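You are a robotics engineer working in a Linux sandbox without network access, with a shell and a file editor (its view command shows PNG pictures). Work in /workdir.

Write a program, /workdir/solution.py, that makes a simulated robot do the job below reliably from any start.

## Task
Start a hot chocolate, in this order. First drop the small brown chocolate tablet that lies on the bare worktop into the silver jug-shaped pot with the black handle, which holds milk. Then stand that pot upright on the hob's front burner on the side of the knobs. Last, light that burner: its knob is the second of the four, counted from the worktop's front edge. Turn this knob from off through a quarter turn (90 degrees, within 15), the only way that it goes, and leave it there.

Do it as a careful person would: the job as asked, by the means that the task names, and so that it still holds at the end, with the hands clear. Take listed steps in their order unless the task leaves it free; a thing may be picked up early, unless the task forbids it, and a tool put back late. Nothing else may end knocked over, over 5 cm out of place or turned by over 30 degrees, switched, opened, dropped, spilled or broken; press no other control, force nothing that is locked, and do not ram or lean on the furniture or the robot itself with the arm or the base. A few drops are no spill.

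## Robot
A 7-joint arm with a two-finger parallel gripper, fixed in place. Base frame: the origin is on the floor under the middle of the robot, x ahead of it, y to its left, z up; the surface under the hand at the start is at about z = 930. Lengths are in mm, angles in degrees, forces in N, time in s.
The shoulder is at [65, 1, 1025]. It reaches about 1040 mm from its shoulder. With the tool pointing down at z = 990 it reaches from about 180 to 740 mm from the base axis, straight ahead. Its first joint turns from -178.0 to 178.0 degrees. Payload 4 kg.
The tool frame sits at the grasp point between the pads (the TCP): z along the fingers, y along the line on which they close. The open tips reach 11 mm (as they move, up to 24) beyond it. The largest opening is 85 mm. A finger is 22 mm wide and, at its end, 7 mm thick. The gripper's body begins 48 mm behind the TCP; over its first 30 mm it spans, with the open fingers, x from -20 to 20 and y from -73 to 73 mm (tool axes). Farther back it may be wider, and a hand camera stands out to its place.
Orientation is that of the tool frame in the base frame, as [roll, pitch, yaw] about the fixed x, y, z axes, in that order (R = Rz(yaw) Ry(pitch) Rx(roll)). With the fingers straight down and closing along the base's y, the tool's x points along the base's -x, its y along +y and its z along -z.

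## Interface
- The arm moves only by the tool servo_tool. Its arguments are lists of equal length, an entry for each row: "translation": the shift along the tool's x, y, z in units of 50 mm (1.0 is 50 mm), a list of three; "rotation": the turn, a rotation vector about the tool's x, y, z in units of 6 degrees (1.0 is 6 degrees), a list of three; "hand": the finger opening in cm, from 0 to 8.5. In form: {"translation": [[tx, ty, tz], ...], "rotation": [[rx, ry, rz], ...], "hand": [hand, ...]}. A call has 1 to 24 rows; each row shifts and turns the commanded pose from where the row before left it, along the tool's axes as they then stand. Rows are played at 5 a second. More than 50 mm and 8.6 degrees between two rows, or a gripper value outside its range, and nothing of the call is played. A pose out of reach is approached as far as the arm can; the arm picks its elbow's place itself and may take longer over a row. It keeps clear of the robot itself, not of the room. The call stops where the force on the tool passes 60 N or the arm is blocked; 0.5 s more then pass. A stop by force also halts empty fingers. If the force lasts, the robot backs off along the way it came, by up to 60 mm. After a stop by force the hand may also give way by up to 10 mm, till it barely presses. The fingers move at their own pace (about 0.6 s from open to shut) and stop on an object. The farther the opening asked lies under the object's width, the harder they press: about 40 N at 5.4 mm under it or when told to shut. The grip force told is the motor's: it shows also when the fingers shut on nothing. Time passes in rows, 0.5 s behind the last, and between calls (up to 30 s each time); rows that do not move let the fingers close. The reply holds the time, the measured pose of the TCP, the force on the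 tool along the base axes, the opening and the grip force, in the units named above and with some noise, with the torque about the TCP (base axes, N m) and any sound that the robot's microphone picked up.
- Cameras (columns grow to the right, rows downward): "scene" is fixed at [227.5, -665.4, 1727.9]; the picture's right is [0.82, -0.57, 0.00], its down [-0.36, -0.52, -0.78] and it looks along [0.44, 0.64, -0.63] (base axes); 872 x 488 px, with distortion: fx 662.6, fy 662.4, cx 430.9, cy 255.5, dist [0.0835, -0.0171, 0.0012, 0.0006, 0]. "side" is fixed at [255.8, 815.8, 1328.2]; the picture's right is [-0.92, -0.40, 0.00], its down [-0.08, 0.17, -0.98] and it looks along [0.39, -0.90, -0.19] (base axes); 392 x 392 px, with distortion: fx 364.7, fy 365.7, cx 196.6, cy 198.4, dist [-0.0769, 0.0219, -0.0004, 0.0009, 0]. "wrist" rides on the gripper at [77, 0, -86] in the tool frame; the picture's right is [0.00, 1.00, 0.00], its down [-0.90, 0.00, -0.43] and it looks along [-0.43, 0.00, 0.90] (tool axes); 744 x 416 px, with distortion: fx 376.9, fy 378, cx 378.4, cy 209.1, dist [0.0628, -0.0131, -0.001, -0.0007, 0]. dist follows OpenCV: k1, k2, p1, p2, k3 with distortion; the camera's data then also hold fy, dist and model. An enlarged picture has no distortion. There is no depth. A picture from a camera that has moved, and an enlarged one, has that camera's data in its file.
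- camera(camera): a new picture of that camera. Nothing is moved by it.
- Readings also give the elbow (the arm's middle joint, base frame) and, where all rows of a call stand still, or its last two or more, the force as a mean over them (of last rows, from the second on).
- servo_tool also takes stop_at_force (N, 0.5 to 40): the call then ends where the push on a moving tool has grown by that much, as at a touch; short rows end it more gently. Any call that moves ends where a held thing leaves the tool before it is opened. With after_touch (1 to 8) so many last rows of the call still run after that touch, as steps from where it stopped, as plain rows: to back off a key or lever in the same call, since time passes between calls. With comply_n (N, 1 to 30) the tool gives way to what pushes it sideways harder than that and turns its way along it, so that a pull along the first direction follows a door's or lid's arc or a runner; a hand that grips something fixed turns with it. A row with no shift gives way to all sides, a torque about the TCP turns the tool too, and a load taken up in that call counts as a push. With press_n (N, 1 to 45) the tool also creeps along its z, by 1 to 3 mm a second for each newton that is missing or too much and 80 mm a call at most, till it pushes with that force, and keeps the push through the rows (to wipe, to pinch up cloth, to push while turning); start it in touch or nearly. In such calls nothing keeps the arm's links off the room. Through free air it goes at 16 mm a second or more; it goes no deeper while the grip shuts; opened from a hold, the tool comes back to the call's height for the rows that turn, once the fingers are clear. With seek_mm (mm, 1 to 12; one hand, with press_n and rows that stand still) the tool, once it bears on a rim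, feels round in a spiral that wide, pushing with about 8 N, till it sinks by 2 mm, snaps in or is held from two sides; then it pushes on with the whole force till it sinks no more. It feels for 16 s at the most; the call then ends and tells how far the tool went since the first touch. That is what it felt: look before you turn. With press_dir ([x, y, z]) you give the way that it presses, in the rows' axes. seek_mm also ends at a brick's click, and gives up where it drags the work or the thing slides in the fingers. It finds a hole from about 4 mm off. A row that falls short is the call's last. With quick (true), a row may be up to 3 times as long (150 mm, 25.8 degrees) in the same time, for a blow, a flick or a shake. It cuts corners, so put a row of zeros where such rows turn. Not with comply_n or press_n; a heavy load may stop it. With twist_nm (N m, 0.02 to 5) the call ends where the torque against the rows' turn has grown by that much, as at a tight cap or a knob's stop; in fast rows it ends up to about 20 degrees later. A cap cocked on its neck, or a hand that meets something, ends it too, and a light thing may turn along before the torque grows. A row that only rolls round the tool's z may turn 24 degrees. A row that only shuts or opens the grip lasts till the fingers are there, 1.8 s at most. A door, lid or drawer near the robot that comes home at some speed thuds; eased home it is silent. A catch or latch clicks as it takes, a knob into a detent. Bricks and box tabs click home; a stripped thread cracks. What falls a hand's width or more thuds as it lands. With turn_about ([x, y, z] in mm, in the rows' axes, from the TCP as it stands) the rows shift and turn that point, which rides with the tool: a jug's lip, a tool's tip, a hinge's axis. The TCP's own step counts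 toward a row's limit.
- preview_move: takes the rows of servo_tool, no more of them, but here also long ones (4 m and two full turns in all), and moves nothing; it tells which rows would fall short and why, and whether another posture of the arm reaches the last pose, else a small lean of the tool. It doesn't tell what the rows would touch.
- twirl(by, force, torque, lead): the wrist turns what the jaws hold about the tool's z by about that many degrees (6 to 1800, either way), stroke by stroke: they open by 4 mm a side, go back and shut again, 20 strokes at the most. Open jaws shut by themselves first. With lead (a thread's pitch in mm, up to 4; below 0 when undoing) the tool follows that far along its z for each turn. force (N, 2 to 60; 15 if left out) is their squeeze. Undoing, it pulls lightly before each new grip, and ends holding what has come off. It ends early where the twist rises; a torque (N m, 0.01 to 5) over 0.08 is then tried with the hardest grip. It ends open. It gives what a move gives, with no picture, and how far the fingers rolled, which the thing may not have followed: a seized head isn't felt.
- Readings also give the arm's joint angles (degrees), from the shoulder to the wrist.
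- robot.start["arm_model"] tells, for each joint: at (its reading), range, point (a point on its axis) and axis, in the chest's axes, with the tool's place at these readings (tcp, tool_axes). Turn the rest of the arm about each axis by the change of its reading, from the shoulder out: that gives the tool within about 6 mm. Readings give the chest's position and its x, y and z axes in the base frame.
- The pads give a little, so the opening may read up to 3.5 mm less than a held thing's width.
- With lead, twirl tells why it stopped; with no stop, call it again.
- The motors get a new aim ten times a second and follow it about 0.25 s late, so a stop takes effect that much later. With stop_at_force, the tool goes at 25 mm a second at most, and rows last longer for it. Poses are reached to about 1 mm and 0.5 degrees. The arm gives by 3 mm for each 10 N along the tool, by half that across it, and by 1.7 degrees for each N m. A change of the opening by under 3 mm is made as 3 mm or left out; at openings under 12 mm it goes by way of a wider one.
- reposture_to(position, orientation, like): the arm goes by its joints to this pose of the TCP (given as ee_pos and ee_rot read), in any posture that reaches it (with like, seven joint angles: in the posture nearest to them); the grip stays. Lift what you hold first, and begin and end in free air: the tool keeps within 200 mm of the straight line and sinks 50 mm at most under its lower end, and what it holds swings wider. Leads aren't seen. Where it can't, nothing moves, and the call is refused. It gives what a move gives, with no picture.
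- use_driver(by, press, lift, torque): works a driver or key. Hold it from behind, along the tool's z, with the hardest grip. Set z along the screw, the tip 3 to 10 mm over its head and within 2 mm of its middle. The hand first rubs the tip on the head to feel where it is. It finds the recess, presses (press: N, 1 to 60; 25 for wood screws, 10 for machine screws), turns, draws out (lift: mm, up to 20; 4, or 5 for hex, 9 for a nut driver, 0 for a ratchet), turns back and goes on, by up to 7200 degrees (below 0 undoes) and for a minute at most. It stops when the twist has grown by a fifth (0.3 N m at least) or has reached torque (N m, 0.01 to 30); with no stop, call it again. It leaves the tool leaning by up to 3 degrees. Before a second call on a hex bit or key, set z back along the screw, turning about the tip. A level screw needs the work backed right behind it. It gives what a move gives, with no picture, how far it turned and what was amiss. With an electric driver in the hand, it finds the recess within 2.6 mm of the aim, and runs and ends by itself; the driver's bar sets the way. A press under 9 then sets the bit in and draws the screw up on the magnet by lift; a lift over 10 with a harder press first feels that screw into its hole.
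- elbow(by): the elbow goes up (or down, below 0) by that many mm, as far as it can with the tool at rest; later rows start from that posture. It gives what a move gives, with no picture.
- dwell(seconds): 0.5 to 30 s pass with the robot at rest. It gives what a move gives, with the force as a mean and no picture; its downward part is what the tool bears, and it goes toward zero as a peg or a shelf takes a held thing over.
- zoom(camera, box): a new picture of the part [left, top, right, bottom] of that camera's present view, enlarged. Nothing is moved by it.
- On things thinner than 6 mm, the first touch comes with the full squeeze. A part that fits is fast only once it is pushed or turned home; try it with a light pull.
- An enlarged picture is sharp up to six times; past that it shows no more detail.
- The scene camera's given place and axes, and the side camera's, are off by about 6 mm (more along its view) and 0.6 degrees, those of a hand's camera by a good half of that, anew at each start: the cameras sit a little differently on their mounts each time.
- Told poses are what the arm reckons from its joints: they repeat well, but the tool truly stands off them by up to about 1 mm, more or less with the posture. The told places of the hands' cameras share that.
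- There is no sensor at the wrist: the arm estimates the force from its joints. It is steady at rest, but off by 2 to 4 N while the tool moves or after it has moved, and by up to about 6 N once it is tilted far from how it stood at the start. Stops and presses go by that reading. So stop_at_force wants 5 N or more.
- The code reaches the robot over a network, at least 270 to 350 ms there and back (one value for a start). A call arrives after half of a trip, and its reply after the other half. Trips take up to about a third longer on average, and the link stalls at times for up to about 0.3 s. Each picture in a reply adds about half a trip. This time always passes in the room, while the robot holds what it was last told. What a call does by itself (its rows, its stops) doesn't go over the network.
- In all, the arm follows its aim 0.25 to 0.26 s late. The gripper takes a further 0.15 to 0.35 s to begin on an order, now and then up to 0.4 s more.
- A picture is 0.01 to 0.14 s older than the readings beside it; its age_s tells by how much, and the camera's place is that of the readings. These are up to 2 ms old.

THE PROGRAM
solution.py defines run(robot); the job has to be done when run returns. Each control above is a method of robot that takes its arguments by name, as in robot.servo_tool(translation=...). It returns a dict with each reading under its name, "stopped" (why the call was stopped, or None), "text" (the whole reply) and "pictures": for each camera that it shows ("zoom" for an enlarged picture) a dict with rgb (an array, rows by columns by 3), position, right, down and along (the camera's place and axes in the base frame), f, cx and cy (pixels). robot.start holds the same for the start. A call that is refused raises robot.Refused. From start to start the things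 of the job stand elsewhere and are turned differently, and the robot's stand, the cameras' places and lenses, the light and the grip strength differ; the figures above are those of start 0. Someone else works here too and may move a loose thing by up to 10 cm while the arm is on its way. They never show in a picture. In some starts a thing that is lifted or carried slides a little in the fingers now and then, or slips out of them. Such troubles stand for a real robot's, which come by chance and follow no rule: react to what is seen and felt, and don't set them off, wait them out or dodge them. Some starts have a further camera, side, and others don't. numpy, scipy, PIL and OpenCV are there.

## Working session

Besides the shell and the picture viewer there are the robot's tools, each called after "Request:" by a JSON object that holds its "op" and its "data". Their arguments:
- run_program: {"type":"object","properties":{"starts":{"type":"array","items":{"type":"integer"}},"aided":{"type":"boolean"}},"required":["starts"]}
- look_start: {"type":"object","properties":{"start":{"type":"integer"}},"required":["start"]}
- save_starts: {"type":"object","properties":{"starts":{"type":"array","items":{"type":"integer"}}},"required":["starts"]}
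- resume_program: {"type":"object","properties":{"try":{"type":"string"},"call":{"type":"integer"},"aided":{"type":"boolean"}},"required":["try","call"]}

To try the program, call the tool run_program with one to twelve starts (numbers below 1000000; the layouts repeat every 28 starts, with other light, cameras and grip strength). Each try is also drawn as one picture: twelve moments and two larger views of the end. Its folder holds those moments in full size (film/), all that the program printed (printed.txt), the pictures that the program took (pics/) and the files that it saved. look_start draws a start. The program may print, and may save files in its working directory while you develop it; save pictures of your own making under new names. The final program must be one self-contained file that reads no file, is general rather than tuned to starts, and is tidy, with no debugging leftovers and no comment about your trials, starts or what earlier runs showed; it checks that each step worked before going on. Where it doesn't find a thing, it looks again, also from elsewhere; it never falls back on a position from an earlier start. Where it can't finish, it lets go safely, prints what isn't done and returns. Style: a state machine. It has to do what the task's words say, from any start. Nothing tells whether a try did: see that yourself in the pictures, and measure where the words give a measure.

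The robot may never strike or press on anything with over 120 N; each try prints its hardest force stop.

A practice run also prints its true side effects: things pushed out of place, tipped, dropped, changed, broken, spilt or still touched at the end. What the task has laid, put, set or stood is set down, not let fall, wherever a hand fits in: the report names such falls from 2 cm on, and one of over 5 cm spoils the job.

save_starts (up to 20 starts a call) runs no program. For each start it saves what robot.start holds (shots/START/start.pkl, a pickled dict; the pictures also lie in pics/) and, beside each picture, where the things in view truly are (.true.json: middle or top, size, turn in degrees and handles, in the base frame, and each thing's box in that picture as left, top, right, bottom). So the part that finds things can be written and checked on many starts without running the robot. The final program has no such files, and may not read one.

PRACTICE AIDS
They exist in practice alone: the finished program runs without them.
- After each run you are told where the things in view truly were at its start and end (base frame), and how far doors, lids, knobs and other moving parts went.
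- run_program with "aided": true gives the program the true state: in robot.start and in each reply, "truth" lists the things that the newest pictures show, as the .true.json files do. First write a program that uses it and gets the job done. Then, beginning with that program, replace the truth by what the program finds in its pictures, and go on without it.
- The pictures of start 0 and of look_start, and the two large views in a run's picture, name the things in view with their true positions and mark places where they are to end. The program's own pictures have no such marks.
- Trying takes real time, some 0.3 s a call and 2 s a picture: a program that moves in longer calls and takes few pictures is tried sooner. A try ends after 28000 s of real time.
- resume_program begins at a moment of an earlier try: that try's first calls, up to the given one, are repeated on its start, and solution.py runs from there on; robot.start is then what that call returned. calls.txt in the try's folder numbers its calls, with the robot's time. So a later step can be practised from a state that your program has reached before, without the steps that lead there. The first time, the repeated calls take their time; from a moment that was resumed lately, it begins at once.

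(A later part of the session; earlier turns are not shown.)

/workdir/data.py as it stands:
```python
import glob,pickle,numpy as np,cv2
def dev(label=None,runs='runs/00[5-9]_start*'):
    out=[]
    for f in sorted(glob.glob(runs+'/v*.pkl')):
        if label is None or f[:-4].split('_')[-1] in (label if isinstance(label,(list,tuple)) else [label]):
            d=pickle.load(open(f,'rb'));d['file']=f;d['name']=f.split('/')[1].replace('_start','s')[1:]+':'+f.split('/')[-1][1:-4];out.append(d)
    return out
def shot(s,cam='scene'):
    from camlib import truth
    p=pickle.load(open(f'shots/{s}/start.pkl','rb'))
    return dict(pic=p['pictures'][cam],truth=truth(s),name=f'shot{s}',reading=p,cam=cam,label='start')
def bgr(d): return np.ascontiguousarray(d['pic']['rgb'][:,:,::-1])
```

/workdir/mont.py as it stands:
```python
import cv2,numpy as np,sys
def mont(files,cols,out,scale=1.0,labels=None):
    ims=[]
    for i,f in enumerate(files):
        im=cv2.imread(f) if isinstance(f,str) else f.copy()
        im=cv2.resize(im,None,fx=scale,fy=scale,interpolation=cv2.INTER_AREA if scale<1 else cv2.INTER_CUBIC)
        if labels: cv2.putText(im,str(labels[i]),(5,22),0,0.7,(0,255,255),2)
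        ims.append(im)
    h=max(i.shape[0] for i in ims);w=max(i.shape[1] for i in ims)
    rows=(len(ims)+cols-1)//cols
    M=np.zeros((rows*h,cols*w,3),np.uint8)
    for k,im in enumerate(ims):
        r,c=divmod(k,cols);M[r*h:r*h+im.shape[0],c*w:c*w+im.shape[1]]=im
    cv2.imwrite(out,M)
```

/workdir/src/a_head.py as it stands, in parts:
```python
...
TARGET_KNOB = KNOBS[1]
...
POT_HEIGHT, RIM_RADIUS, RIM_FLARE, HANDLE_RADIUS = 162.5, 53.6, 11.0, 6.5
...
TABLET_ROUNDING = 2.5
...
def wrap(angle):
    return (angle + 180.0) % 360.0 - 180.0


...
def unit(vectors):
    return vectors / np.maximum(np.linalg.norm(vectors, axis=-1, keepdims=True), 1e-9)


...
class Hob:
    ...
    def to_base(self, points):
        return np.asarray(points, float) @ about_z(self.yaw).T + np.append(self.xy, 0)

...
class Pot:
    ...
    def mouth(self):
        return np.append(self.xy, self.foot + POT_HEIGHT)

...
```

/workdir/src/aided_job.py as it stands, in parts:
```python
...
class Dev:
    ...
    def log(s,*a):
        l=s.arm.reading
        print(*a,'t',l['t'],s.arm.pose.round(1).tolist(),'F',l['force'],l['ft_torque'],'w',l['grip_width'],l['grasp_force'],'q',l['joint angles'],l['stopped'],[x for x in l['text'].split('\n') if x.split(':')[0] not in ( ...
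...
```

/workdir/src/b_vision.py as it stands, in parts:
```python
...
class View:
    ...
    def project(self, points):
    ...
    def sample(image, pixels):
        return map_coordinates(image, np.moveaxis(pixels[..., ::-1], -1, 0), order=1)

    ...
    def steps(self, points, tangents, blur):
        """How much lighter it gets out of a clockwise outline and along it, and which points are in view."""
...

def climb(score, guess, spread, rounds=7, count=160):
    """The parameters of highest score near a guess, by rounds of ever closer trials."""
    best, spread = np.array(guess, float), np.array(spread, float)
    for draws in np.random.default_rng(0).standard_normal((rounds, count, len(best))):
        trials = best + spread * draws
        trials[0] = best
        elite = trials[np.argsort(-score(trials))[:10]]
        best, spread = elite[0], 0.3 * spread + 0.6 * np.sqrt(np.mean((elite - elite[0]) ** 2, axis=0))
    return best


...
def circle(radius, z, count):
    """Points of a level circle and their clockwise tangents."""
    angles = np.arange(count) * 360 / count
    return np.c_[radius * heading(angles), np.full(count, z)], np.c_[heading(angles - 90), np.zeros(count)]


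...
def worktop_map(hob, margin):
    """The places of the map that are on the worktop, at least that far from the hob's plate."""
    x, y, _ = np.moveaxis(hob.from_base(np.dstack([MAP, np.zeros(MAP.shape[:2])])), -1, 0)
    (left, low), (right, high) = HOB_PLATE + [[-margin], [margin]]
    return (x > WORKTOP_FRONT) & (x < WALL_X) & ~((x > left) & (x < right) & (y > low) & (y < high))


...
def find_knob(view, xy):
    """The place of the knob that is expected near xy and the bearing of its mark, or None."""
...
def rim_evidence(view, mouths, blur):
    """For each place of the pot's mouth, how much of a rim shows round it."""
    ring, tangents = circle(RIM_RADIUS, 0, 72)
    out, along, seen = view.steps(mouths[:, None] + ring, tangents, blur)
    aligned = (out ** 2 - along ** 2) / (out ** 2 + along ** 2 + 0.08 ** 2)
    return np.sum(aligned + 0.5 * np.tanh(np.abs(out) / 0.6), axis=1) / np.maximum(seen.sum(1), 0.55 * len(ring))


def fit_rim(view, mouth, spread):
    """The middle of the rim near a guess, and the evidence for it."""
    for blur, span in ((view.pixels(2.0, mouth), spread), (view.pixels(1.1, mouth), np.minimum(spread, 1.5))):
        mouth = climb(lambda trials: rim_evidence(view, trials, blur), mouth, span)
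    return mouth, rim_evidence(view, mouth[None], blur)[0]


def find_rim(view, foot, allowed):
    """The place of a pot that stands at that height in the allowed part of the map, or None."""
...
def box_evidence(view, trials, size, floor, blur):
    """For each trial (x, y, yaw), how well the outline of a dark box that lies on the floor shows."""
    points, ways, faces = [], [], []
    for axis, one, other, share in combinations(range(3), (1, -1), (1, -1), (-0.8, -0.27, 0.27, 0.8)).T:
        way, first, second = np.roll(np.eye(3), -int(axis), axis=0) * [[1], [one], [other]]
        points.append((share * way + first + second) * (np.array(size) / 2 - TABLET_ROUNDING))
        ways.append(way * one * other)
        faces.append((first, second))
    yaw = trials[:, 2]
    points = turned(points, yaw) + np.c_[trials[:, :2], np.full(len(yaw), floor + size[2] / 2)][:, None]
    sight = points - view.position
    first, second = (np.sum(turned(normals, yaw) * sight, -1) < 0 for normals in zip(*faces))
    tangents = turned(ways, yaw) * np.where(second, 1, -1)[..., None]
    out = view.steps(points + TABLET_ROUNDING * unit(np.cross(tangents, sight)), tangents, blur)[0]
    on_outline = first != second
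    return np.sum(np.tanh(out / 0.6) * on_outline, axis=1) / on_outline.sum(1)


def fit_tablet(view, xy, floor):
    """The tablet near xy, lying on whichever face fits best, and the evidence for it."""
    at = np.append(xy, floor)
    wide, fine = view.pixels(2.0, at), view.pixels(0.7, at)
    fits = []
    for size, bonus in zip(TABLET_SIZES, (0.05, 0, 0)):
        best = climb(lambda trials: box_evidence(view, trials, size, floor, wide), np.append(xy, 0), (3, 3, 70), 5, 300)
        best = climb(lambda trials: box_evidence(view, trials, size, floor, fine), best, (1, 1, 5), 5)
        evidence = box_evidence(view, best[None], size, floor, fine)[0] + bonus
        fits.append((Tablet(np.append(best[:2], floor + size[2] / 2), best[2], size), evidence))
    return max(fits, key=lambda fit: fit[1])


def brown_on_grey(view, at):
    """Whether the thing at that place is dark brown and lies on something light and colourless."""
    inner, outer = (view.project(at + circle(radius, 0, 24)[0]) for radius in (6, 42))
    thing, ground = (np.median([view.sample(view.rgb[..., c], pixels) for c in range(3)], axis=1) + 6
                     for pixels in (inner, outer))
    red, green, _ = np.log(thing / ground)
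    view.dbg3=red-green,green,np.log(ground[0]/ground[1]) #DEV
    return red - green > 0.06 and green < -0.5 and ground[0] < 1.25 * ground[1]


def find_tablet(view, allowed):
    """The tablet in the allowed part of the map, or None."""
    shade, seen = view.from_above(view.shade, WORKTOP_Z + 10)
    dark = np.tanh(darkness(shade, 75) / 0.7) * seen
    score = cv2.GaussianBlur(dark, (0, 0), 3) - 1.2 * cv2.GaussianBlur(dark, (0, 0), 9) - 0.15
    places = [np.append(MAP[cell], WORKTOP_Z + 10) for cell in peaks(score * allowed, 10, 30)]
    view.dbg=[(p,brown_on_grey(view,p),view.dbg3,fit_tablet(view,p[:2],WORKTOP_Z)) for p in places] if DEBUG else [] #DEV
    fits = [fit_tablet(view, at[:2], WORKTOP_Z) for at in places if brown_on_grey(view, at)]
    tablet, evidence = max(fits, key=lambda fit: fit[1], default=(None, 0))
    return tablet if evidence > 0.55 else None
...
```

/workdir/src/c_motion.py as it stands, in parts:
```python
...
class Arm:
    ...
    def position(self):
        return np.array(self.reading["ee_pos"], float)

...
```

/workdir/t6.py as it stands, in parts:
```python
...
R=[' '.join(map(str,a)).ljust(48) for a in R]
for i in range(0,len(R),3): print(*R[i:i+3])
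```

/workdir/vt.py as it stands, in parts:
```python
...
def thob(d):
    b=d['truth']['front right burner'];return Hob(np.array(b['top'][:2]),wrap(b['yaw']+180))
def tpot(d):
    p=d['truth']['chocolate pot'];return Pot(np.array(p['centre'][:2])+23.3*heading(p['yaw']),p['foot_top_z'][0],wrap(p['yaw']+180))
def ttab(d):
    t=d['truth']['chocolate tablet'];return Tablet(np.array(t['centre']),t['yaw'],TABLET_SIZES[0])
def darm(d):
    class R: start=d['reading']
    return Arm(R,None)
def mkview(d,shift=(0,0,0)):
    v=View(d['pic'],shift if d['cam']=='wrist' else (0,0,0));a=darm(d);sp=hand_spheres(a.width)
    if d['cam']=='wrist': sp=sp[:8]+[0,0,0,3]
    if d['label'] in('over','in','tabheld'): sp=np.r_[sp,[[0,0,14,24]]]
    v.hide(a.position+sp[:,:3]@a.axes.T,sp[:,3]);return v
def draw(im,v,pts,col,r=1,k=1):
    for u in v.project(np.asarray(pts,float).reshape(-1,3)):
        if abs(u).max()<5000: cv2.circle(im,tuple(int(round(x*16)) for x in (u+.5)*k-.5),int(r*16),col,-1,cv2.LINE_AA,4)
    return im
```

```bash
cd /workdir && cat > t11.py <<'E'
import vt
from vt import *
from multiprocessing import Pool
import sys
cv2.setNumThreads(1);vt.DEBUG=True
E=pickle.load(open('shift.pkl','rb'))
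D=[shot(s) for s in range(40)] if sys.argv[1]=='shots' else dev(sys.argv[1].split(','))
def one(i):
    d=D[i];v=mkview(d,E.get(d['name'].split(':')[0],(0,0,0)));T=ttab(d);h=thob(d)
    t=find_tablet(v,worktop_map(h,0))
    near=[c for c in v.dbg if np.linalg.norm(c[0][:2]-T.centre[:2])<55];far=[c for c in v.dbg if np.linalg.norm(c[0][:2]-T.centre[:2])>=55]
    f=lambda c:f"{c[3][1]:.2f}({c[2][0]:.2f},{c[2][1]:.1f},{c[2][2]:.2f})"
    r=d['name']+(' NONE' if t is None else f" {np.round(t.centre[:2]-T.centre[:2],1)} {wrap(2*(t.yaw-T.yaw))/2:.0f} h{t.size[2]:.0f}")
    return r+' '+(f(max(near,key=lambda c:c[3][1])) if near else '-')+' | '+' '.join(f(c) for c in far if c[1] and c[3][1]>.4)
with Pool() as p: R=p.map(one,range(len(D)))
R=[r.ljust(75) for r in R]
for i in range(0,len(R),2): print(*R[i:i+2])
E
time python t11.py shots; python t11.py tabpre,tabnear
```

```text
shot0 [5.9 8.4] 0 h20 1.00(0.26,-1.2,-0.04) | 0.63(0.31,-1.0,0.05) 0.41(0.07,-1.0,-0.01) 0.41(0.10,-1.5,-0.00) shot1 [13.3 11.9] -2 h20 0.97(0.18,-1.1,-0.02) | 0.54(0.07,-1.1,-0.13)     
shot2 [-14.3   1. ] -2 h20 0.92(0.31,-1.2,-0.01) |                          shot3 [ 3.3 -3.7] 0 h20 0.95(0.23,-1.1,0.00) | 0.67(0.35,-0.8,0.01) 0.59(0.30,-1.0,0.03)
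shot4 [-9.4 -0.1] -2 h20 0.87(0.24,-1.1,0.00) | 0.59(0.37,-1.9,-0.01)       shot5 [6.6 0.5] -1 h20 0.92(0.20,-1.1,-0.09) | 0.60(0.14,-1.1,0.01)        
shot6 [-11.5  -2.2] 0 h20 0.96(0.23,-1.1,-0.00) | 0.62(0.15,-0.7,0.22) 0.41(0.07,-0.8,-0.07) shot7 [-5.4 -0.2] -1 h20 0.88(0.28,-1.1,0.02) | 0.63(0.44,-1.5,0.01)       
shot8 [-5.9 -7.8] 0 h20 1.00(0.26,-1.2,-0.11) | 0.64(0.07,-1.2,0.05) 0.63(0.24,-1.4,0.18) 0.60(0.26,-0.7,0.07) shot9 [ 4.2 -1.8] -2 h20 0.96(0.17,-1.1,0.01) | 0.48(0.35,-0.7,0.03) 0.59(0.07,-1.4,0.06) 0.48(0.17,-1.6,0.11)
shot10 [5.7 1.2] -0 h20 0.89(0.17,-1.1,-0.09) | 0.59(0.07,-1.4,0.04) 0.57(0.21,-0.8,0.05) shot11 [1.7 4.3] -2 h20 0.91(0.19,-1.1,-0.04) |                            
shot12 [-9.1 -7.3] -1 h20 0.96(0.22,-1.1,-0.11) | 0.67(0.28,-1.5,0.09) 0.48(0.24,-0.9,0.00) 0.47(0.39,-1.0,0.08) 0.49(0.47,-0.9,-0.02) shot13 [-0.3 10.9] 4 h20 0.96(0.27,-1.2,-0.05) |                           
shot14 [ 8.8 -3. ] -1 h20 0.89(0.22,-1.1,-0.04) | 0.48(0.22,-1.0,-0.05) 0.69(0.19,-1.3,0.22) 0.53(0.08,-1.1,-0.08) shot15 [14.4  1.1] -1 h20 0.97(0.28,-1.3,-0.05) | 0.67(0.13,-0.7,0.02) 0.66(0.08,-1.1,-0.02)
shot16 [4.2 0.2] 1 h20 0.98(0.23,-1.1,0.02) | 0.72(0.21,-1.3,0.21) 0.42(0.09,-1.5,-0.01) shot17 [-6.1 -9.8] -1 h20 0.94(0.29,-1.2,-0.02) | 0.47(0.12,-1.6,0.00) 0.48(0.14,-1.0,-0.00)
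shot18 [-1.4  0.3] -1 h20 0.95(0.21,-1.1,-0.10) | 0.50(0.22,-1.3,0.18) 0.54(0.26,-0.9,0.07) 0.47(0.07,-1.2,-0.11) shot19 [ 9.3 -8.5] 1 h20 0.96(0.26,-1.3,0.03) | 0.55(0.31,-1.2,0.04) 0.52(0.15,-0.7,0.02)
shot20 [-7.   8.3] -1 h20 0.89(0.22,-1.2,0.02) | 0.61(0.07,-1.0,0.01) 0.43(0.09,-0.8,0.10) shot21 [-1.9 16.9] 0 h20 0.96(0.23,-1.0,-0.01) | 0.59(0.25,-1.3,0.21)      
shot22 [ 0.5 -9.9] 2 h20 0.94(0.22,-1.1,-0.01) | 0.52(0.06,-2.0,-0.02) 0.52(0.16,-0.7,0.07) 0.53(0.17,-1.2,0.07) 0.48(0.08,-0.9,0.02) shot23 [-6.6 -3.2] 1 h20 0.85(0.23,-1.1,0.00) | 0.67(0.16,-1.3,0.22) 0.47(0.92,-1.2,-0.27) 0.41(0.80,-1.1,-0.24)
shot24 [1.8 6.8] -0 h20 0.96(0.21,-1.1,-0.06) | 0.43(0.47,-1.2,0.01)        shot25 [-11.2  -1.2] -1 h20 0.96(0.19,-1.1,-0.03) | 0.52(0.32,-0.8,0.04) 0.58(0.08,-1.0,-0.06) 0.54(0.14,-1.1,0.01)
shot26 [-4.4 -5.9] -1 h20 0.90(0.23,-1.1,-0.02) | 0.75(0.27,-1.4,0.14) 0.47(0.10,-1.6,-0.13) 0.44(0.44,-0.6,-0.07) shot27 [ -2.5 -10.1] -2 h20 0.90(0.22,-1.2,-0.01) | 0.69(0.23,-1.4,0.19) 0.45(0.07,-1.3,-0.07) 0.49(0.25,-0.7,0.08)
shot28 [  1.3 -17.6] -3 h20 0.94(0.23,-1.2,-0.08) | 0.66(0.08,-1.7,-0.00) 0.64(0.26,-1.4,0.08) shot29 [ 0.1 16. ] 3 h20 0.95(0.17,-1.1,-0.01) | 0.63(0.25,-0.6,0.01) 0.57(0.26,-0.7,0.05) 0.41(0.40,-0.8,0.00)
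shot30 [2.  0.9] -2 h20 0.97(0.23,-1.1,0.00) | 0.41(0.13,-1.0,0.08) 0.51(0.25,-0.7,0.05) shot31 [ 2.7 -1.4] -4 h20 0.99(0.31,-1.3,0.03) | 0.62(0.08,-1.5,0.05) 0.55(0.07,-1.0,0.02)
shot32 [-10.5  -1.5] -0 h20 0.90(0.22,-1.1,-0.01) | 0.47(0.07,-1.2,-0.10)   shot33 [ -8.7 -10.8] -0 h20 0.98(0.19,-1.2,-0.05) | 0.43(0.08,-1.2,0.01) 0.40(0.09,-1.1,0.02)
shot34 [-0.1 -7.9] 1 h20 0.93(0.24,-1.1,0.01) | 0.76(0.31,-1.4,0.08)        shot35 [-0.5  1.2] -0 h20 0.94(0.25,-1.2,-0.02) | 0.58(0.24,-0.8,0.02) 0.56(0.09,-1.6,-0.15) 0.44(0.14,-1.3,-0.03)
shot36 [-2.9 -4.4] -0 h20 1.01(0.19,-1.1,-0.14) | 0.80(0.15,-1.4,0.17) 0.57(0.25,-0.6,-0.02) shot37 [16.9  3.4] -2 h20 0.96(0.26,-1.2,0.07) | 0.67(0.07,-1.7,0.14) 0.48(0.08,-0.6,0.14) 0.40(0.07,-0.6,0.14) 0.46(0.06,-1.4,0.03)
shot38 [-23.8   6.4] 2 h20 0.97(0.48,-1.8,-0.12) |                          shot39 [-5.5 -9.2] -1 h20 0.96(0.22,-1.1,-0.04) | 0.46(0.24,-1.1,0.07)     
05s1:05_tabpre [-0.7  1.3] 1 h20 0.65(0.19,-1.1,-0.04) |                    05s1:06_tabnear [-0.1  1.4] 0 h20 0.65(0.08,-1.0,-0.04) |                  
05s3:05_tabpre [-0.1 -0.9] -0 h20 0.88(0.22,-1.0,0.03) |                    05s3:06_tabnear [ 0.3 -1.4] 0 h20 0.88(0.18,-0.9,0.02) |                   
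05s6:05_tabpre [-0.3 -1.4] -0 h20 0.86(0.22,-1.0,-0.00) |                   05s6:06_tabnear [-0.4 -1.6] 0 h20 0.87(0.20,-0.9,-0.03) |                  
05s7:05_tabpre [ 0.4 -0.4] -0 h20 0.86(0.22,-1.5,0.00) |                    05s7:06_tabnear [ 0.4 -0.3] -0 h20 0.83(0.23,-1.5,0.00) |                  
06s1:05_tabpre [-0.7  1.4] 0 h20 0.66(0.17,-1.1,-0.04) |                    06s1:06_tabnear [-0.2  1.4] 1 h20 0.63(0.08,-1.0,-0.03) |                  
06s10:05_tabpre [ 1.  -1.1] -0 h20 0.82(0.24,-1.0,-0.06) |                  06s10:06_tabnear [ 1.5 -1.3] -0 h20 0.80(0.23,-1.0,-0.06) |                
06s11:05_tabpre [-0.9 -1.3] 1 h20 0.82(0.23,-1.2,-0.05) |                   06s11:06_tabnear [-1.  -1.2] 0 h20 0.77(0.22,-1.1,-0.07) |                 
06s2:05_tabpre [ 0.7 -0.1] -0 h20 0.78(0.25,-1.1,-0.06) |                   06s2:06_tabnear [ 0.4 -0.1] -0 h20 0.79(0.27,-1.2,-0.08) |                 
06s4:05_tabpre [-0.7 -0.2] -0 h20 0.71(0.23,-1.1,0.00) | 0.43(0.08,-1.5,-0.07) 06s4:06_tabnear [-0.7 -0.5] -1 h20 0.75(0.29,-1.3,-0.01) | 0.43(0.21,-1.1,-0.14)
06s5:05_tabpre [-0.1 -1. ] -1 h20 0.85(0.21,-0.9,-0.09) |                   06s5:06_tabnear [ 0.4 -1.3] 0 h20 0.83(0.22,-0.9,-0.11) |                  
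06s8:05_tabpre [ 1. -1.] 0 h20 0.86(0.28,-1.1,-0.09) |                      06s8:06_tabnear [ 1.2 -1. ] 0 h20 0.87(0.31,-1.1,-0.13) |                  
06s9:05_tabpre [-0.6 -1.3] -0 h20 0.79(0.24,-1.2,-0.01) |                   06s9:06_tabnear [-0.3 -1.7] -0 h20 0.74(0.24,-1.2,-0.04) |                 
real	0m36.598s
user	1m9.764s
sys	0m1.436s
```

```bash
cd /workdir && cat > t12.py <<'E'
import vt
from vt import *
vt.DEBUG=True
E=pickle.load(open('shift.pkl','rb'));out=[]
for d in [shot(13),shot(21),shot(36),shot(34),shot(3)]+[d for d in dev('placed') if d['name'][:5] in('06s4:',)]:
    v=mkview(d,E.get(d['name'].split(':')[0],(0,0,0)));T=tpot(d);h=thob(d);im=bgr(d)
    find_rim(v,T.foot,worktop_map(h,0) if T.foot<950 else ~worktop_map(h,0))
    for m,q in v.dbg:
        if q>.8: draw(im,v,m+circle(RIM_RADIUS,0,40)[0],(0,255,0),1);cv2.putText(im,f'{q:.2f}',tuple(v.project(m).astype(int)),0,.5,(0,255,0),1)
    find_tablet(v,worktop_map(h,0))
    for p,ok,_,(t,q) in v.dbg:
        if q>.55 and ok: u=v.project(p).astype(int);cv2.circle(im,tuple(u),20,(0,255,255),1);cv2.putText(im,f'{q:.2f}',tuple(u+20),0,.5,(0,255,255),1)
    out.append(im)
mont(out,2,'v/m.png')
E
python t12.py
```

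```text
(no output)
```

View /workdir/v/m.png

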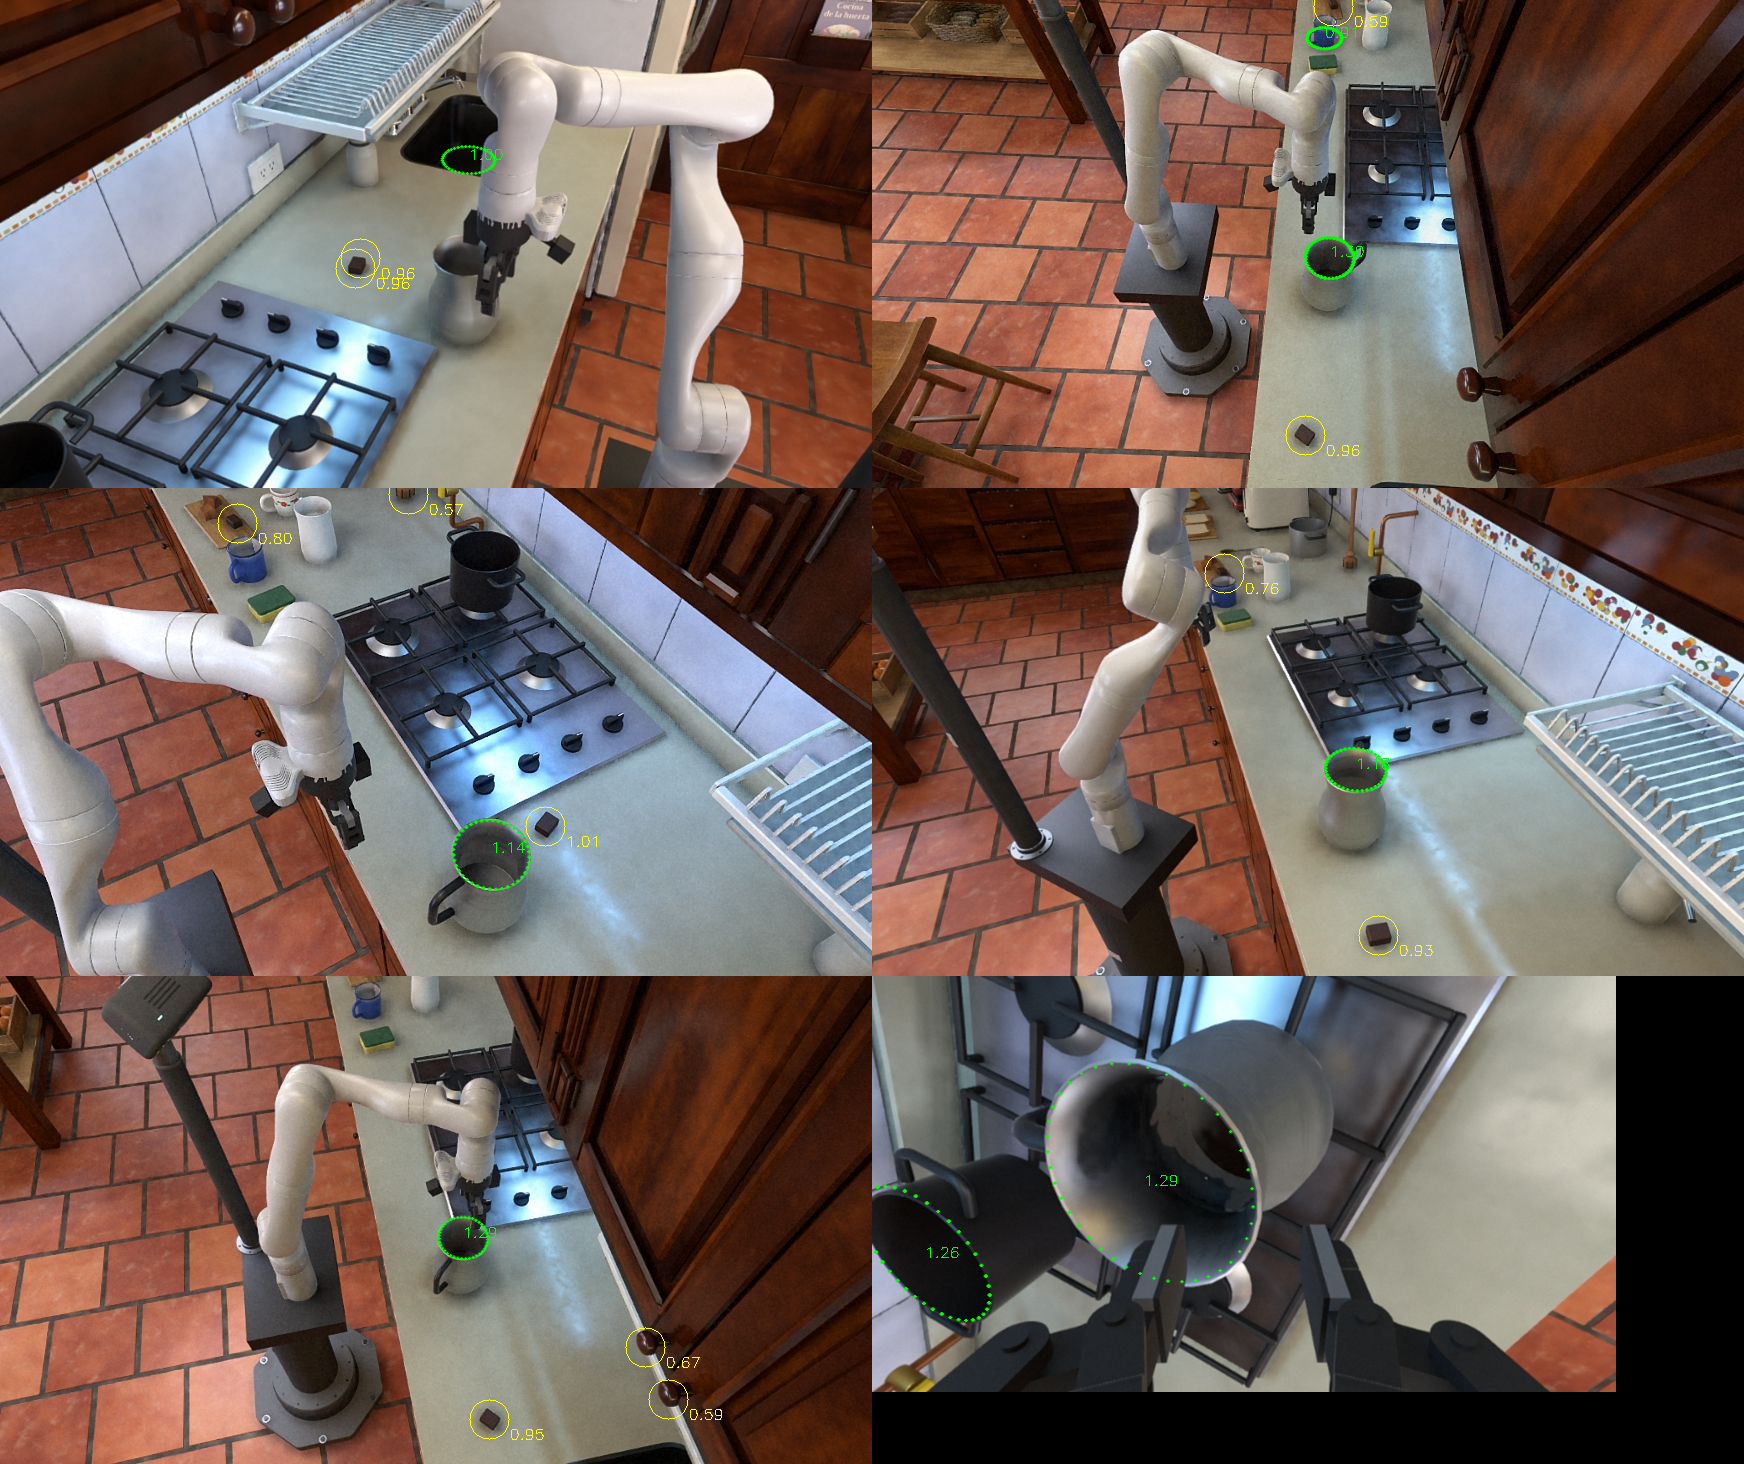

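```bash
cd /workdir && python - <<'E'
s=open('src/b_vision.py').read()
s=s.replace('''def climb(score''','''def edge_likeness(out, along):
    """Up to 1.5 where there is a strong edge of the expected direction, about 0 on average elsewhere."""
    return (out ** 2 - along ** 2) / (out ** 2 + along ** 2 + 0.08 ** 2) + 0.5 * np.tanh(np.abs(out) / 0.6)


def climb(score''')
s=s.replace('''    aligned = (out ** 2 - along ** 2) / (out ** 2 + along ** 2 + 0.08 ** 2)
    return np.sum(aligned + 0.5 * np.tanh(np.abs(out) / 0.6), axis=1) / np.maximum(seen.sum(1), 0.55 * len(ring))''','''    return edge_likeness(out, along).sum(1) / np.maximum(seen.sum(1), 0.62 * len(ring))''')
s=s.replace('''    out = view.steps(points + TABLET_ROUNDING * unit(np.cross(tangents, sight)), tangents, blur)[0]
    on_outline = first != second
    return np.sum(np.tanh(out / 0.6) * on_outline, axis=1) / on_outline.sum(1)''','''    out, along, _ = view.steps(points + TABLET_ROUNDING * unit(np.cross(tangents, sight)), tangents, blur)
    on_outline = first != second
    return np.sum((edge_likeness(np.maximum(out, 0), along) + 0.5 * np.tanh(out / 0.6)) * on_outline, axis=1) / on_outline.sum(1)/2''')
s=s.replace("(0.05, 0, 0)","(0.03, 0, 0)")
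a=s.index("def brown_on_grey");b=s.index("def find_tablet")
s=s[:a]+'''def on_bare_worktop(view, at):
    """Whether the thing at that place is dark and warm in colour, with light, grey worktop round it."""
    inner, outer = (view.project(at + circle(radius, 0, 24)[0]) for radius in (6, 42))
    outer = outer[view.sample(view.clear, outer) > 0.99]
    if len(outer) < 8:
        return False
    thing, ground = (np.log([view.sample(view.rgb[..., c], pixels) + 6 for c in range(3)]) for pixels in (inner, outer))
    red, green, _ = ground - np.median(thing, axis=1)[:, None]
    bare = (green > 0.45) & (green > red) & (ground[0] - ground[1] < 0.14)
    view.dbg3=bare.mean(),np.median(green-red),np.median(ground[0]-ground[1]) #DEV
    return bare.mean() > 0.65


'''+s[b:]
s=s.replace("brown_on_grey","on_bare_worktop")
open('src/b_vision.py','w').write(s)
s=open('t11.py').read()
s=s.replace('''f"{c[3][1]:.2f}({c[2][0]:.2f},{c[2][1]:.1f},{c[2][2]:.2f})"''','''f"{c[3][1]:.2f}({c[2][0]:.2f})"''').replace("c[3][1]>.4","c[3][1]>.5").replace("ljust(75)","ljust(62)").replace("len(R),2): print(*R[i:i+2])","len(R),3): print(*R[i:i+3])").replace("    t=find_tablet","    v.dbg3=(0,0,0);t=find_tablet")
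open('t11.py','w').write(s)
E
python t11.py shots; python t11.py tabpre,tabnear
cat > t13.py <<'E'
from vt import *
E=pickle.load(open('shift.pkl','rb'))
for d in dev(['knob0','knob1']):
    v=mkview(d,E[d['name'].split(':')[0]]);h=thob(d);k=h.to_base([*TARGET_KNOB,0])[:2];r=find_knob(v,k+[1.5,-1.5])
    print(d['name'],r[0]-k,round(wrap(r[1]-h.yaw),1),np.round(v.dbg,2).tolist(),end=' | ' if d['label']=='knob0' else '\n')
for d in dev(['gripped','lifted','carried','down']):
    v=mkview(d,E[d['name'].split(':')[0]]);T=tpot(d);a=darm(d)
    m,q=fit_rim(v,T.mouth+[3,-3,6],(5,5,9));print(d['name'][:12],m-T.mouth,round(q,2),d['truth']['chocolate pot']['tilt'],round(a.position[2]-T.mouth[2]),end=' | ' if d['label']!='down' else '\n')
for d in dev(['dropped','potview']):
    v=mkview(d,E[d['name'].split(':')[0]]);T=tpot(d);t=ttab(d)
    if d['label']=='dropped': f,q=fit_tablet(v,t.centre[:2],t.centre[2]-10);print(d['name'],t.centre[:2]-T.xy,t.centre[2],f.centre[:2]-t.centre[:2],round(q,2))
E
python t13.py
```

```text
shot0 [5.8 8.4] 1 h20 0.99(1.00) |                             shot1 [13.  12.2] -1 h20 0.97(1.00) | 0.59(0.75)               shot2 [-14.3   0.7] -0 h20 0.94(1.00) | 0.58(0.92) 0.57(0.79) 
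shot3 [ 3.2 -3.8] -1 h20 0.96(1.00) |                          shot4 [-9.5 -0.2] 1 h20 0.91(1.00) |                           shot5 [6.5 0.5] -0 h20 0.95(1.00) |                           
shot6 [-11.5  -2.3] -0 h20 0.97(1.00) |                        shot7 [-5.2 -0.2] 0 h20 0.93(1.00) | 0.62(0.92)                shot8 [-6.  -7.8] -1 h20 1.00(1.00) | 0.64(0.75)              
shot9 [ 3.9 -1.8] 0 h20 0.97(1.00) | 0.51(1.00) 0.59(0.74)     shot10 [5.6 1.1] 3 h20 0.89(0.79) | 0.51(0.96) 0.61(0.79)      shot11 [1.8 4.2] -1 h20 0.95(1.00) |                          
shot12 [-9.  -7.3] 0 h20 0.97(1.00) | 0.52(0.75) 0.56(0.83)    shot13 [-0.3 10.8] 1 h20 0.96(1.00) |                          shot14 [ 8.6 -3. ] -1 h20 0.93(1.00) |                        
shot15 [14.4  1. ] 1 h20 0.97(0.92) |                          shot16 [4.2 0.1] 0 h20 0.99(1.00) |                            shot17 [-6.2 -9.8] -0 h20 0.96(1.00) |                        
shot18 [-1.3  0.2] -0 h20 0.97(1.00) | 0.59(0.79)              shot19 [ 9.1 -8.5] -0 h20 0.97(1.00) | 0.53(0.92) 0.54(0.75)   shot20 [-6.9  8.3] 1 h20 0.93(1.00) |                         
shot21 [-1.9 16.6] 0 h20 0.97(1.00) |                          shot22 [ 0.3 -9.5] 0 h20 0.96(1.00) | 0.53(0.88) 0.55(0.92)    shot23 [-6.5 -3.3] 1 h20 0.90(1.00) | 0.55(0.67)              
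shot24 [1.8 6.6] -0 h20 0.97(1.00) |                           shot25 [-11.5  -1.2] 1 h20 0.97(1.00) | 0.55(0.79) 0.50(0.92) 0.53(0.95) shot26 [-4.3 -5.9] 0 h20 0.93(1.00) |                         
shot27 [ -2.5 -10. ] -0 h20 0.94(1.00) | 0.57(0.75)            shot28 [  1.2 -17.6] -2 h20 0.96(1.00) | 0.67(0.92)            shot29 [ 0.1 16. ] -0 h20 0.96(1.00) | 0.62(0.89) 0.56(0.75)  
shot30 [2.2 0.9] 0 h20 0.96(1.00) | 0.50(0.79)                 shot31 [ 2.7 -1.4] -2 h20 0.96(1.00) |                         shot32 [-10.6  -1.4] 1 h20 0.94(1.00) |                       
shot33 [ -8.8 -10.9] 0 h20 0.98(1.00) |                        shot34 [-0.1 -8.1] 2 h20 0.96(1.00) |                          shot35 [-0.6  1. ] -1 h20 0.96(1.00) | 0.52(0.71)             
shot36 [-3.2 -4.3] -1 h20 0.99(1.00) | 0.61(0.92) 0.60(0.79)   shot37 [16.9  3.3] -0 h20 0.96(1.00) |                         shot38 [-23.8   6.4] 0 h20 0.97(1.00) | 0.58(0.75) 0.70(0.82) 
shot39 [-5.5 -9.2] -0 h20 0.97(1.00) |                        
05s1:05_tabpre [-0.6  1.3] 0 h20 0.80(1.00) |                  05s1:06_tabnear [-0.   1.4] 1 h20 0.79(1.00) |                 05s3:05_tabpre [-0.2 -0.9] -0 h20 0.94(1.00) |                
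05s3:06_tabnear [ 0.2 -1.4] 0 h20 0.94(0.95) |                 05s6:05_tabpre [-0.4 -1.4] -0 h20 0.93(1.00) |                 05s6:06_tabnear [-0.4 -1.6] -0 h20 0.93(1.00) |               
05s7:05_tabpre [ 0.4 -0.4] -0 h20 0.92(1.00) |                 05s7:06_tabnear [ 0.5 -0.3] -0 h20 0.91(0.88) |                06s1:05_tabpre [-0.6  1.4] 0 h20 0.80(1.00) |                 
06s1:06_tabnear [-0.2  1.4] 1 h20 0.78(0.94) |                 06s10:05_tabpre [ 1.  -1.1] -0 h20 0.90(1.00) |                06s10:06_tabnear [ 1.5 -1.3] 0 h20 0.89(1.00) |               
06s11:05_tabpre [-0.9 -1.3] 0 h20 0.90(1.00) |                 06s11:06_tabnear [-1.  -1.2] 0 h20 0.87(1.00) |                06s2:05_tabpre [ 0.7 -0.1] 0 h20 0.88(1.00) |                 
06s2:06_tabnear [ 0.3 -0.2] -0 h20 0.89(1.00) |                06s4:05_tabpre [-0.7 -0.1] -0 h20 0.83(1.00) |                 06s4:06_tabnear [-0.7 -0.4] -1 h20 0.86(1.00) |               
06s5:05_tabpre [-0.1 -1. ] -0 h20 0.92(1.00) |                 06s5:06_tabnear [ 0.4 -1.3] 0 h20 0.91(1.00) |                 06s8:05_tabpre [ 1. -1.] 0 h20 0.92(1.00) |                   
06s8:06_tabnear [ 1.2 -1. ] 0 h20 0.93(1.00) |                 06s9:05_tabpre [-0.6 -1.3] -0 h20 0.89(1.00) |                 06s9:06_tabnear [-0.3 -1.8] -0 h20 0.85(1.00) |               
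05s3:17_knob0 [-1.  -0.1] 0.0 [0.67, 0.7] | 05s3:19_knob1 [-1.   0.1] 90.3 [0.56, 0.82]
05s6:17_knob0 [-1.2 -0.6] 0.2 [0.68, 0.75] | 05s6:19_knob1 [-0.5 -1.1] 90.7 [0.6, 0.8]
05s7:17_knob0 [-1.6 -0.2] -0.0 [0.7, 0.76] | 05s7:19_knob1 [-0.1 -1.3] 89.9 [0.62, 0.84]
06s10:17_knob0 [ 1.1 -0.2] 0.1 [0.51, 0.81] | 06s10:19_knob1 [-0.2  0.1] 89.9 [0.51, 0.85]
06s2:17_knob0 [-0.8  0.1] 0.1 [0.63, 0.77] | 06s2:19_knob1 [ 0.5 -0.6] 90.2 [0.61, 0.85]
06s4:17_knob0 [-0.5 -0.5] -0.8 [0.63, 0.75] | 06s4:19_knob1 [1. 0.] 88.8 [0.56, 0.83]
06s5:17_knob0 [-1.  -0.6] 0.5 [0.63, 0.72] | 06s5:19_knob1 [-0.6 -1.5] 90.3 [0.52, 0.83]
06s8:17_knob0 [-0.2 -1.2] 0.3 [0.61, 0.79] | 06s8:19_knob1 [ 0.6 -0.6] 90.7 [0.62, 0.8]
05s3:12_grip [ 0.4 -2.   1.7] 1.04 0 -12 | 05s3:13_lift [ 2.4 -0.2  1. ] 1.17 1 -11 | 05s3:14_carr [-1.9 -0.5  3.3] 1.15 1 -11 | 05s3:15_down [-1.9 -1.1  2.7] 1.16 1 -12
05s6:12_grip [-2.1  0.6  3.3] 1.01 0 -11 | 05s6:13_lift [-1.1  2.6  4.3] 1.18 1 -11 | 05s6:14_carr [-3.5  2.4  6.3] 0.92 2 -12 | 05s6:15_down [-1.3 -0.1  3.6] 0.89 1 -11
05s7:12_grip [0.4 1.6 2.4] 0.99 0 -12 | 05s7:13_lift [0.9 3.1 3.5] 1.08 1 -10 | 05s7:14_carr [0.  2.1 6.5] 1.15 3 -4 | 05s7:15_down [-3.7  2.4  8.5] 1.09 3 -4
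06s10:12_gri [-0.5 -2.3  3.3] 1.19 0 -11 | 06s10:13_lif [-1.5 -4.5  5.4] 1.18 1 -10 | 06s10:14_car [-3.9 -3.3  8.8] 1.14 2 1 | 06s10:15_dow [-3.5 -4.   8.5] 1.14 2 1
06s2:12_grip [ 1.4 -0.6  2.5] 0.72 0 -12 | 06s2:13_lift [1.1 3.8 5.9] 0.78 1 -12 | 06s2:14_carr [ 20.7  -3.4 -24.4] 0.88 2 -12 | 06s2:15_down [ 20.5  -4.1 -24.3] 0.86 2 -11
06s4:12_grip [ 0.6  0.3 -0.5] 0.86 0 -11 | 06s4:13_lift [-0.6  1.   1.8] 1.01 0 -11 | 06s4:14_carr [-2.9 -3.1  5.8] 1.26 1 6 | 06s4:15_down [-2.4 -2.8  6.1] 1.28 1 6
06s5:12_grip [ 3.   1.8 -1.3] 0.97 0 -11 | 06s5:13_lift [-1.4 -2.8  3.7] 1.07 1 -12 | 06s5:14_carr [-3.1 -4.2  7.2] 1.04 2 -10 | 06s5:15_down [-2.9 -4.   6.9] 1.03 1 -11
06s8:12_grip [ 2.1 -1.7  1.6] 0.95 1 -11 | 06s8:13_lift [ 2.9 -3.7  4.4] 1.21 2 -10 | 06s8:14_carr [-3.3 -6.6  6.2] 1.11 2 -11 | 06s8:15_down [ 0.3 -3.4  2.1] 1.17 1 -12
05s3:10_dropped [1.  4.1] 944.0 [-3.6  2.2] 0.79
05s6:10_dropped [-2.7 -2.2] 944.0 [-3.2  1.3] 0.8
05s7:10_dropped [  9.3 -23. ] 944.0 [-0.1  2.6] 0.57
06s10:10_dropped [ 3.8 -0.8] 944.0 [-2.   1.3] 0.8
06s2:10_dropped [-5.  -0.2] 944.0 [-0.7  2.9] 0.77
06s4:10_dropped [-0.9 -3.8] 944.0 [0.6 2.9] 0.77
06s5:10_dropped [4.  1.6] 944.0 [-4.4 -0.1] 0.8
06s8:10_dropped [19.9  8.8] 944.0 [-0.8  3.6] 0.38
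```

```bash
cd /workdir && cat > t14.py <<'E'
from vt import *
for d in dev(['tabheld','over','in']):
    a=darm(d);t=ttab(d);print(d['name'],(t.centre-a.position)@a.axes,d['reading']['grasp_force'],end=' | ' if d['label']!='in' else '\n')
print()
for d in dev(['gripped','lifted','carried']):
    a=darm(d);p=d['truth']['chocolate pot'];print(d['name'],d['reading']['t'],(np.array(p['centre'])-a.position)@a.axes,p['tilt'],d['reading']['grasp_force'],d['reading']['grip_width'],d['reading']['force'][2],end=' | ' if d['label']!='carried' else '\n')
E
python t14.py; grep -h "^lift\|^carried\|^down\|^grip" runs/006_start4/printed.txt | cut -c1-260; cat runs/006_start4/calls.txt | cut -c1-150 | tail -32 | head -16
```

```text
05s1:07_tabheld [-4.3  0.9 19.8] 35.0 | 05s3:07_tabheld [-0.6 -0.1 14.9] 39.1 | 05s3:08_over [-1.1 -0.2 15. ] 39.7 | 05s3:09_in [-0.8 -0.8 15. ] 39.2
05s6:07_tabheld [ 1.  -0.8 16.8] 28.8 | 05s6:08_over [ 0.3 -0.3 17.4] 28.9 | 05s6:09_in [ 0.2 -0.7 17.3] 29.1
05s7:07_tabheld [ 1.6 -0.4 19.8] 35.4 | 05s7:08_over [ 1.4 -0.  19.7] 36.1 | 05s7:09_in [ 1.6 -0.1 19.4] 35.7
06s1:07_tabheld [-4.7  1.3 19.9] 34.4 | 06s10:07_tabheld [ 0.1 -0.2 15.5] 34.3 | 06s10:08_over [-0.7 -0.3 20.8] 34.4 | 06s10:09_in [-0.1 -0.1 20.2] 33.8
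06s11:07_tabheld [-3.7 -0.5 19.9] 29.9 | 06s2:07_tabheld [-0.3  0.6 13.9] 41.1 | 06s2:08_over [-0.3  0.9 14.7] 40.8 | 06s2:09_in [-0.   0.5 14.2] 40.7
06s4:07_tabheld [-0.9 -0.2 15.8] 25.3 | 06s4:08_over [ 0.   0.1 15.6] 25.8 | 06s4:09_in [-1.1  0.4 15.6] 26.0
06s5:07_tabheld [-0.1 -0.5 15.6] 30.2 | 06s5:08_over [-0.1 -0.7 16.1] 30.4 | 06s5:09_in [-0.3  0.1 15.5] 30.3
06s8:07_tabheld [-0.4 -0.6 16.1] 28.1 | 06s8:08_over [-0.7 -0.2 16. ] 28.8 | 06s8:09_in [-0.2  0.  16.1] 28.9
06s9:07_tabheld [-4.3 -0.9 19.2] 34.1 | 
05s3:12_gripped 62.2 [ 15.5 -19.6  73.2] 0 36.7 4.0 1.9 | 05s3:13_lifted 64.9 [ 15.6 -18.4  73.6] 1 37.1 4.0 -5.4 | 05s3:14_carried 70.6 [ 15.4 -18.4  74.5] 1 37.0 4.0 -3.9
05s6:12_gripped 60.2 [24.1 33.4 76.2] 0 25.0 2.9 3.9 | 05s6:13_lifted 63.0 [23.4 32.4 77.2] 1 24.4 2.9 -4.4 | 05s6:14_carried 68.3 [23.8 32.7 76. ] 2 25.0 2.9 -4.9
05s7:12_gripped 60.3 [ -9.3 -56.6  80.7] 0 32.1 3.7 2.0 | 05s7:13_lifted 63.2 [ -9.8 -54.6  82.9] 1 32.2 3.7 -4.7 | 05s7:14_carried 68.2 [ -8.6 -55.6  86.9] 3 31.3 2.8 -4.4
06s10:12_gripped 59.6 [-17.7 -20.5  73.7] 0 29.0 2.8 1.6 | 06s10:13_lifted 62.2 [-18.4 -19.6  73.9] 1 29.5 2.8 -4.6 | 06s10:14_carried 68.0 [-16.4 -19.4  85.2] 2 29.7 2.8 -3.7
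06s2:12_gripped 62.1 [-8.4 56.9 80.6] 0 36.4 2.7 2.3 | 06s2:13_lifted 65.0 [-8.3 55.2 81.1] 1 36.2 2.7 -3.6 | 06s2:14_carried 72.8 [-9.3 55.  81.2] 2 36.9 2.7 -3.6
06s4:12_gripped 58.9 [  1.3 -57.1  81.7] 0 25.6 6.5 1.1 | 06s4:13_lifted 61.6 [  1.3 -55.2  83.2] 0 25.8 6.5 -3.8 | 06s4:14_carried 66.9 [  3.5 -54.8  99.9] 1 25.3 6.0 -3.8
06s5:12_gripped 60.6 [-16.2 -18.2  73.2] 0 29.2 5.2 -0.7 | 06s5:13_lifted 63.4 [-16.  -17.8  73.9] 1 29.5 5.2 -6.9 | 06s5:14_carried 69.3 [-15.7 -17.3  74. ] 2 29.5 5.2 -5.5
06s8:12_gripped 62.6 [-15.4 -19.   72.7] 1 26.8 4.4 0.4 | 06s8:13_lifted 65.5 [-16.1 -18.2  73.1] 2 26.1 4.4 -6.0 | 06s8:14_carried 71.1 [-16.1 -18.4  73.5] 2 26.5 4.4 -4.5
grip t 38.1 [591.8, -382.8, 955.8, -77.7, 0.8, -5.0] F [1.1, -0.2, 0.8] [0.07, 0.32, -0.08] w 27.6 25.7 q [-25.2, 51.0, 25.4, 46.0, -16.4, 82.2, -34.8] None ['mean force: [0.38, -0.55, 0.97]']
lift t 39.6 [591.6, -382.5, 981.8, -78.2, 1.3, -5.0] F [0.5, -0.5, 1.1] [0.13, 0.17, -0.1] w 27.6 25.3 q [-25.8, 50.1, 25.4, 42.9, -16.4, 85.6, -35.6] None []
grip t 58.9 [449.3, -158.6, 1081.4, -112.0, 10.8, -4.4] F [2.2, -0.7, 1.1] [0.03, -0.17, -0.05] w 6.5 25.6 q [1.6, 6.5, 27.4, 94.8, -4.0, 67.7, -85.5] None ['mean force: [2.02, 0.0, 0.99]']
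lift t 61.6 [449.3, -158.7, 1150.3, -112.5, 12.2, -5.3] F [0.5, 1.5, -3.8] [0.06, 0.48, -0.12] w 6.5 25.8 q [2.2, 4.5, 27.1, 84.6, -2.4, 78.1, -87.7] None []
carried t 66.9 [595.7, 188.4, 1151.4, -70.6, 13.4, 4.8] F [2.2, 0.1, -3.8] [0.04, 0.58, -0.15] w 6.0 25.3 q [25.4, 25.4, 11.7, 56.4, -6.0, 84.5, -86.2] None []
down t 69.2 [594.5, 188.8, 1147.7, -70.6, 13.8, 4.7] F [1.8, 0.6, -1.2] [0.16, 0.56, -0.18] w 6.0 25.9 q [25.8, 24.8, 11.7, 58.0, -5.7, 83.0, -86.4] stopped in row 5: the force on the tool changed by as much as was asked; the commanded pose now lies on the row
grip t 84.0 [708.3, 14.8, 976.3, 0.0, 3.3, 0.2] F [-1.1, -1.3, 1.4] [0.11, 0.11, -0.02] w 8.9 25.8 q [2.0, 48.8, 2.4, 44.2, -2.0, 83.7, -0.3] None ['mean force: [-0.88, -0.68, 1.4]']
19 43.1 s servo_tool
20 43.5 s camera
21 45.8 s servo_tool
22 46.1 s camera
23 48.0 s servo_tool
24 49.8 s servo_tool
25 50.1 s camera
26 53.0 s servo_tool
27 53.3 s camera
28 57.1 s servo_tool
29 58.9 s servo_tool
30 59.2 s camera
31 61.6 s servo_tool
32 61.9 s camera
33 66.9 s servo_tool
34 67.2 s camera
```

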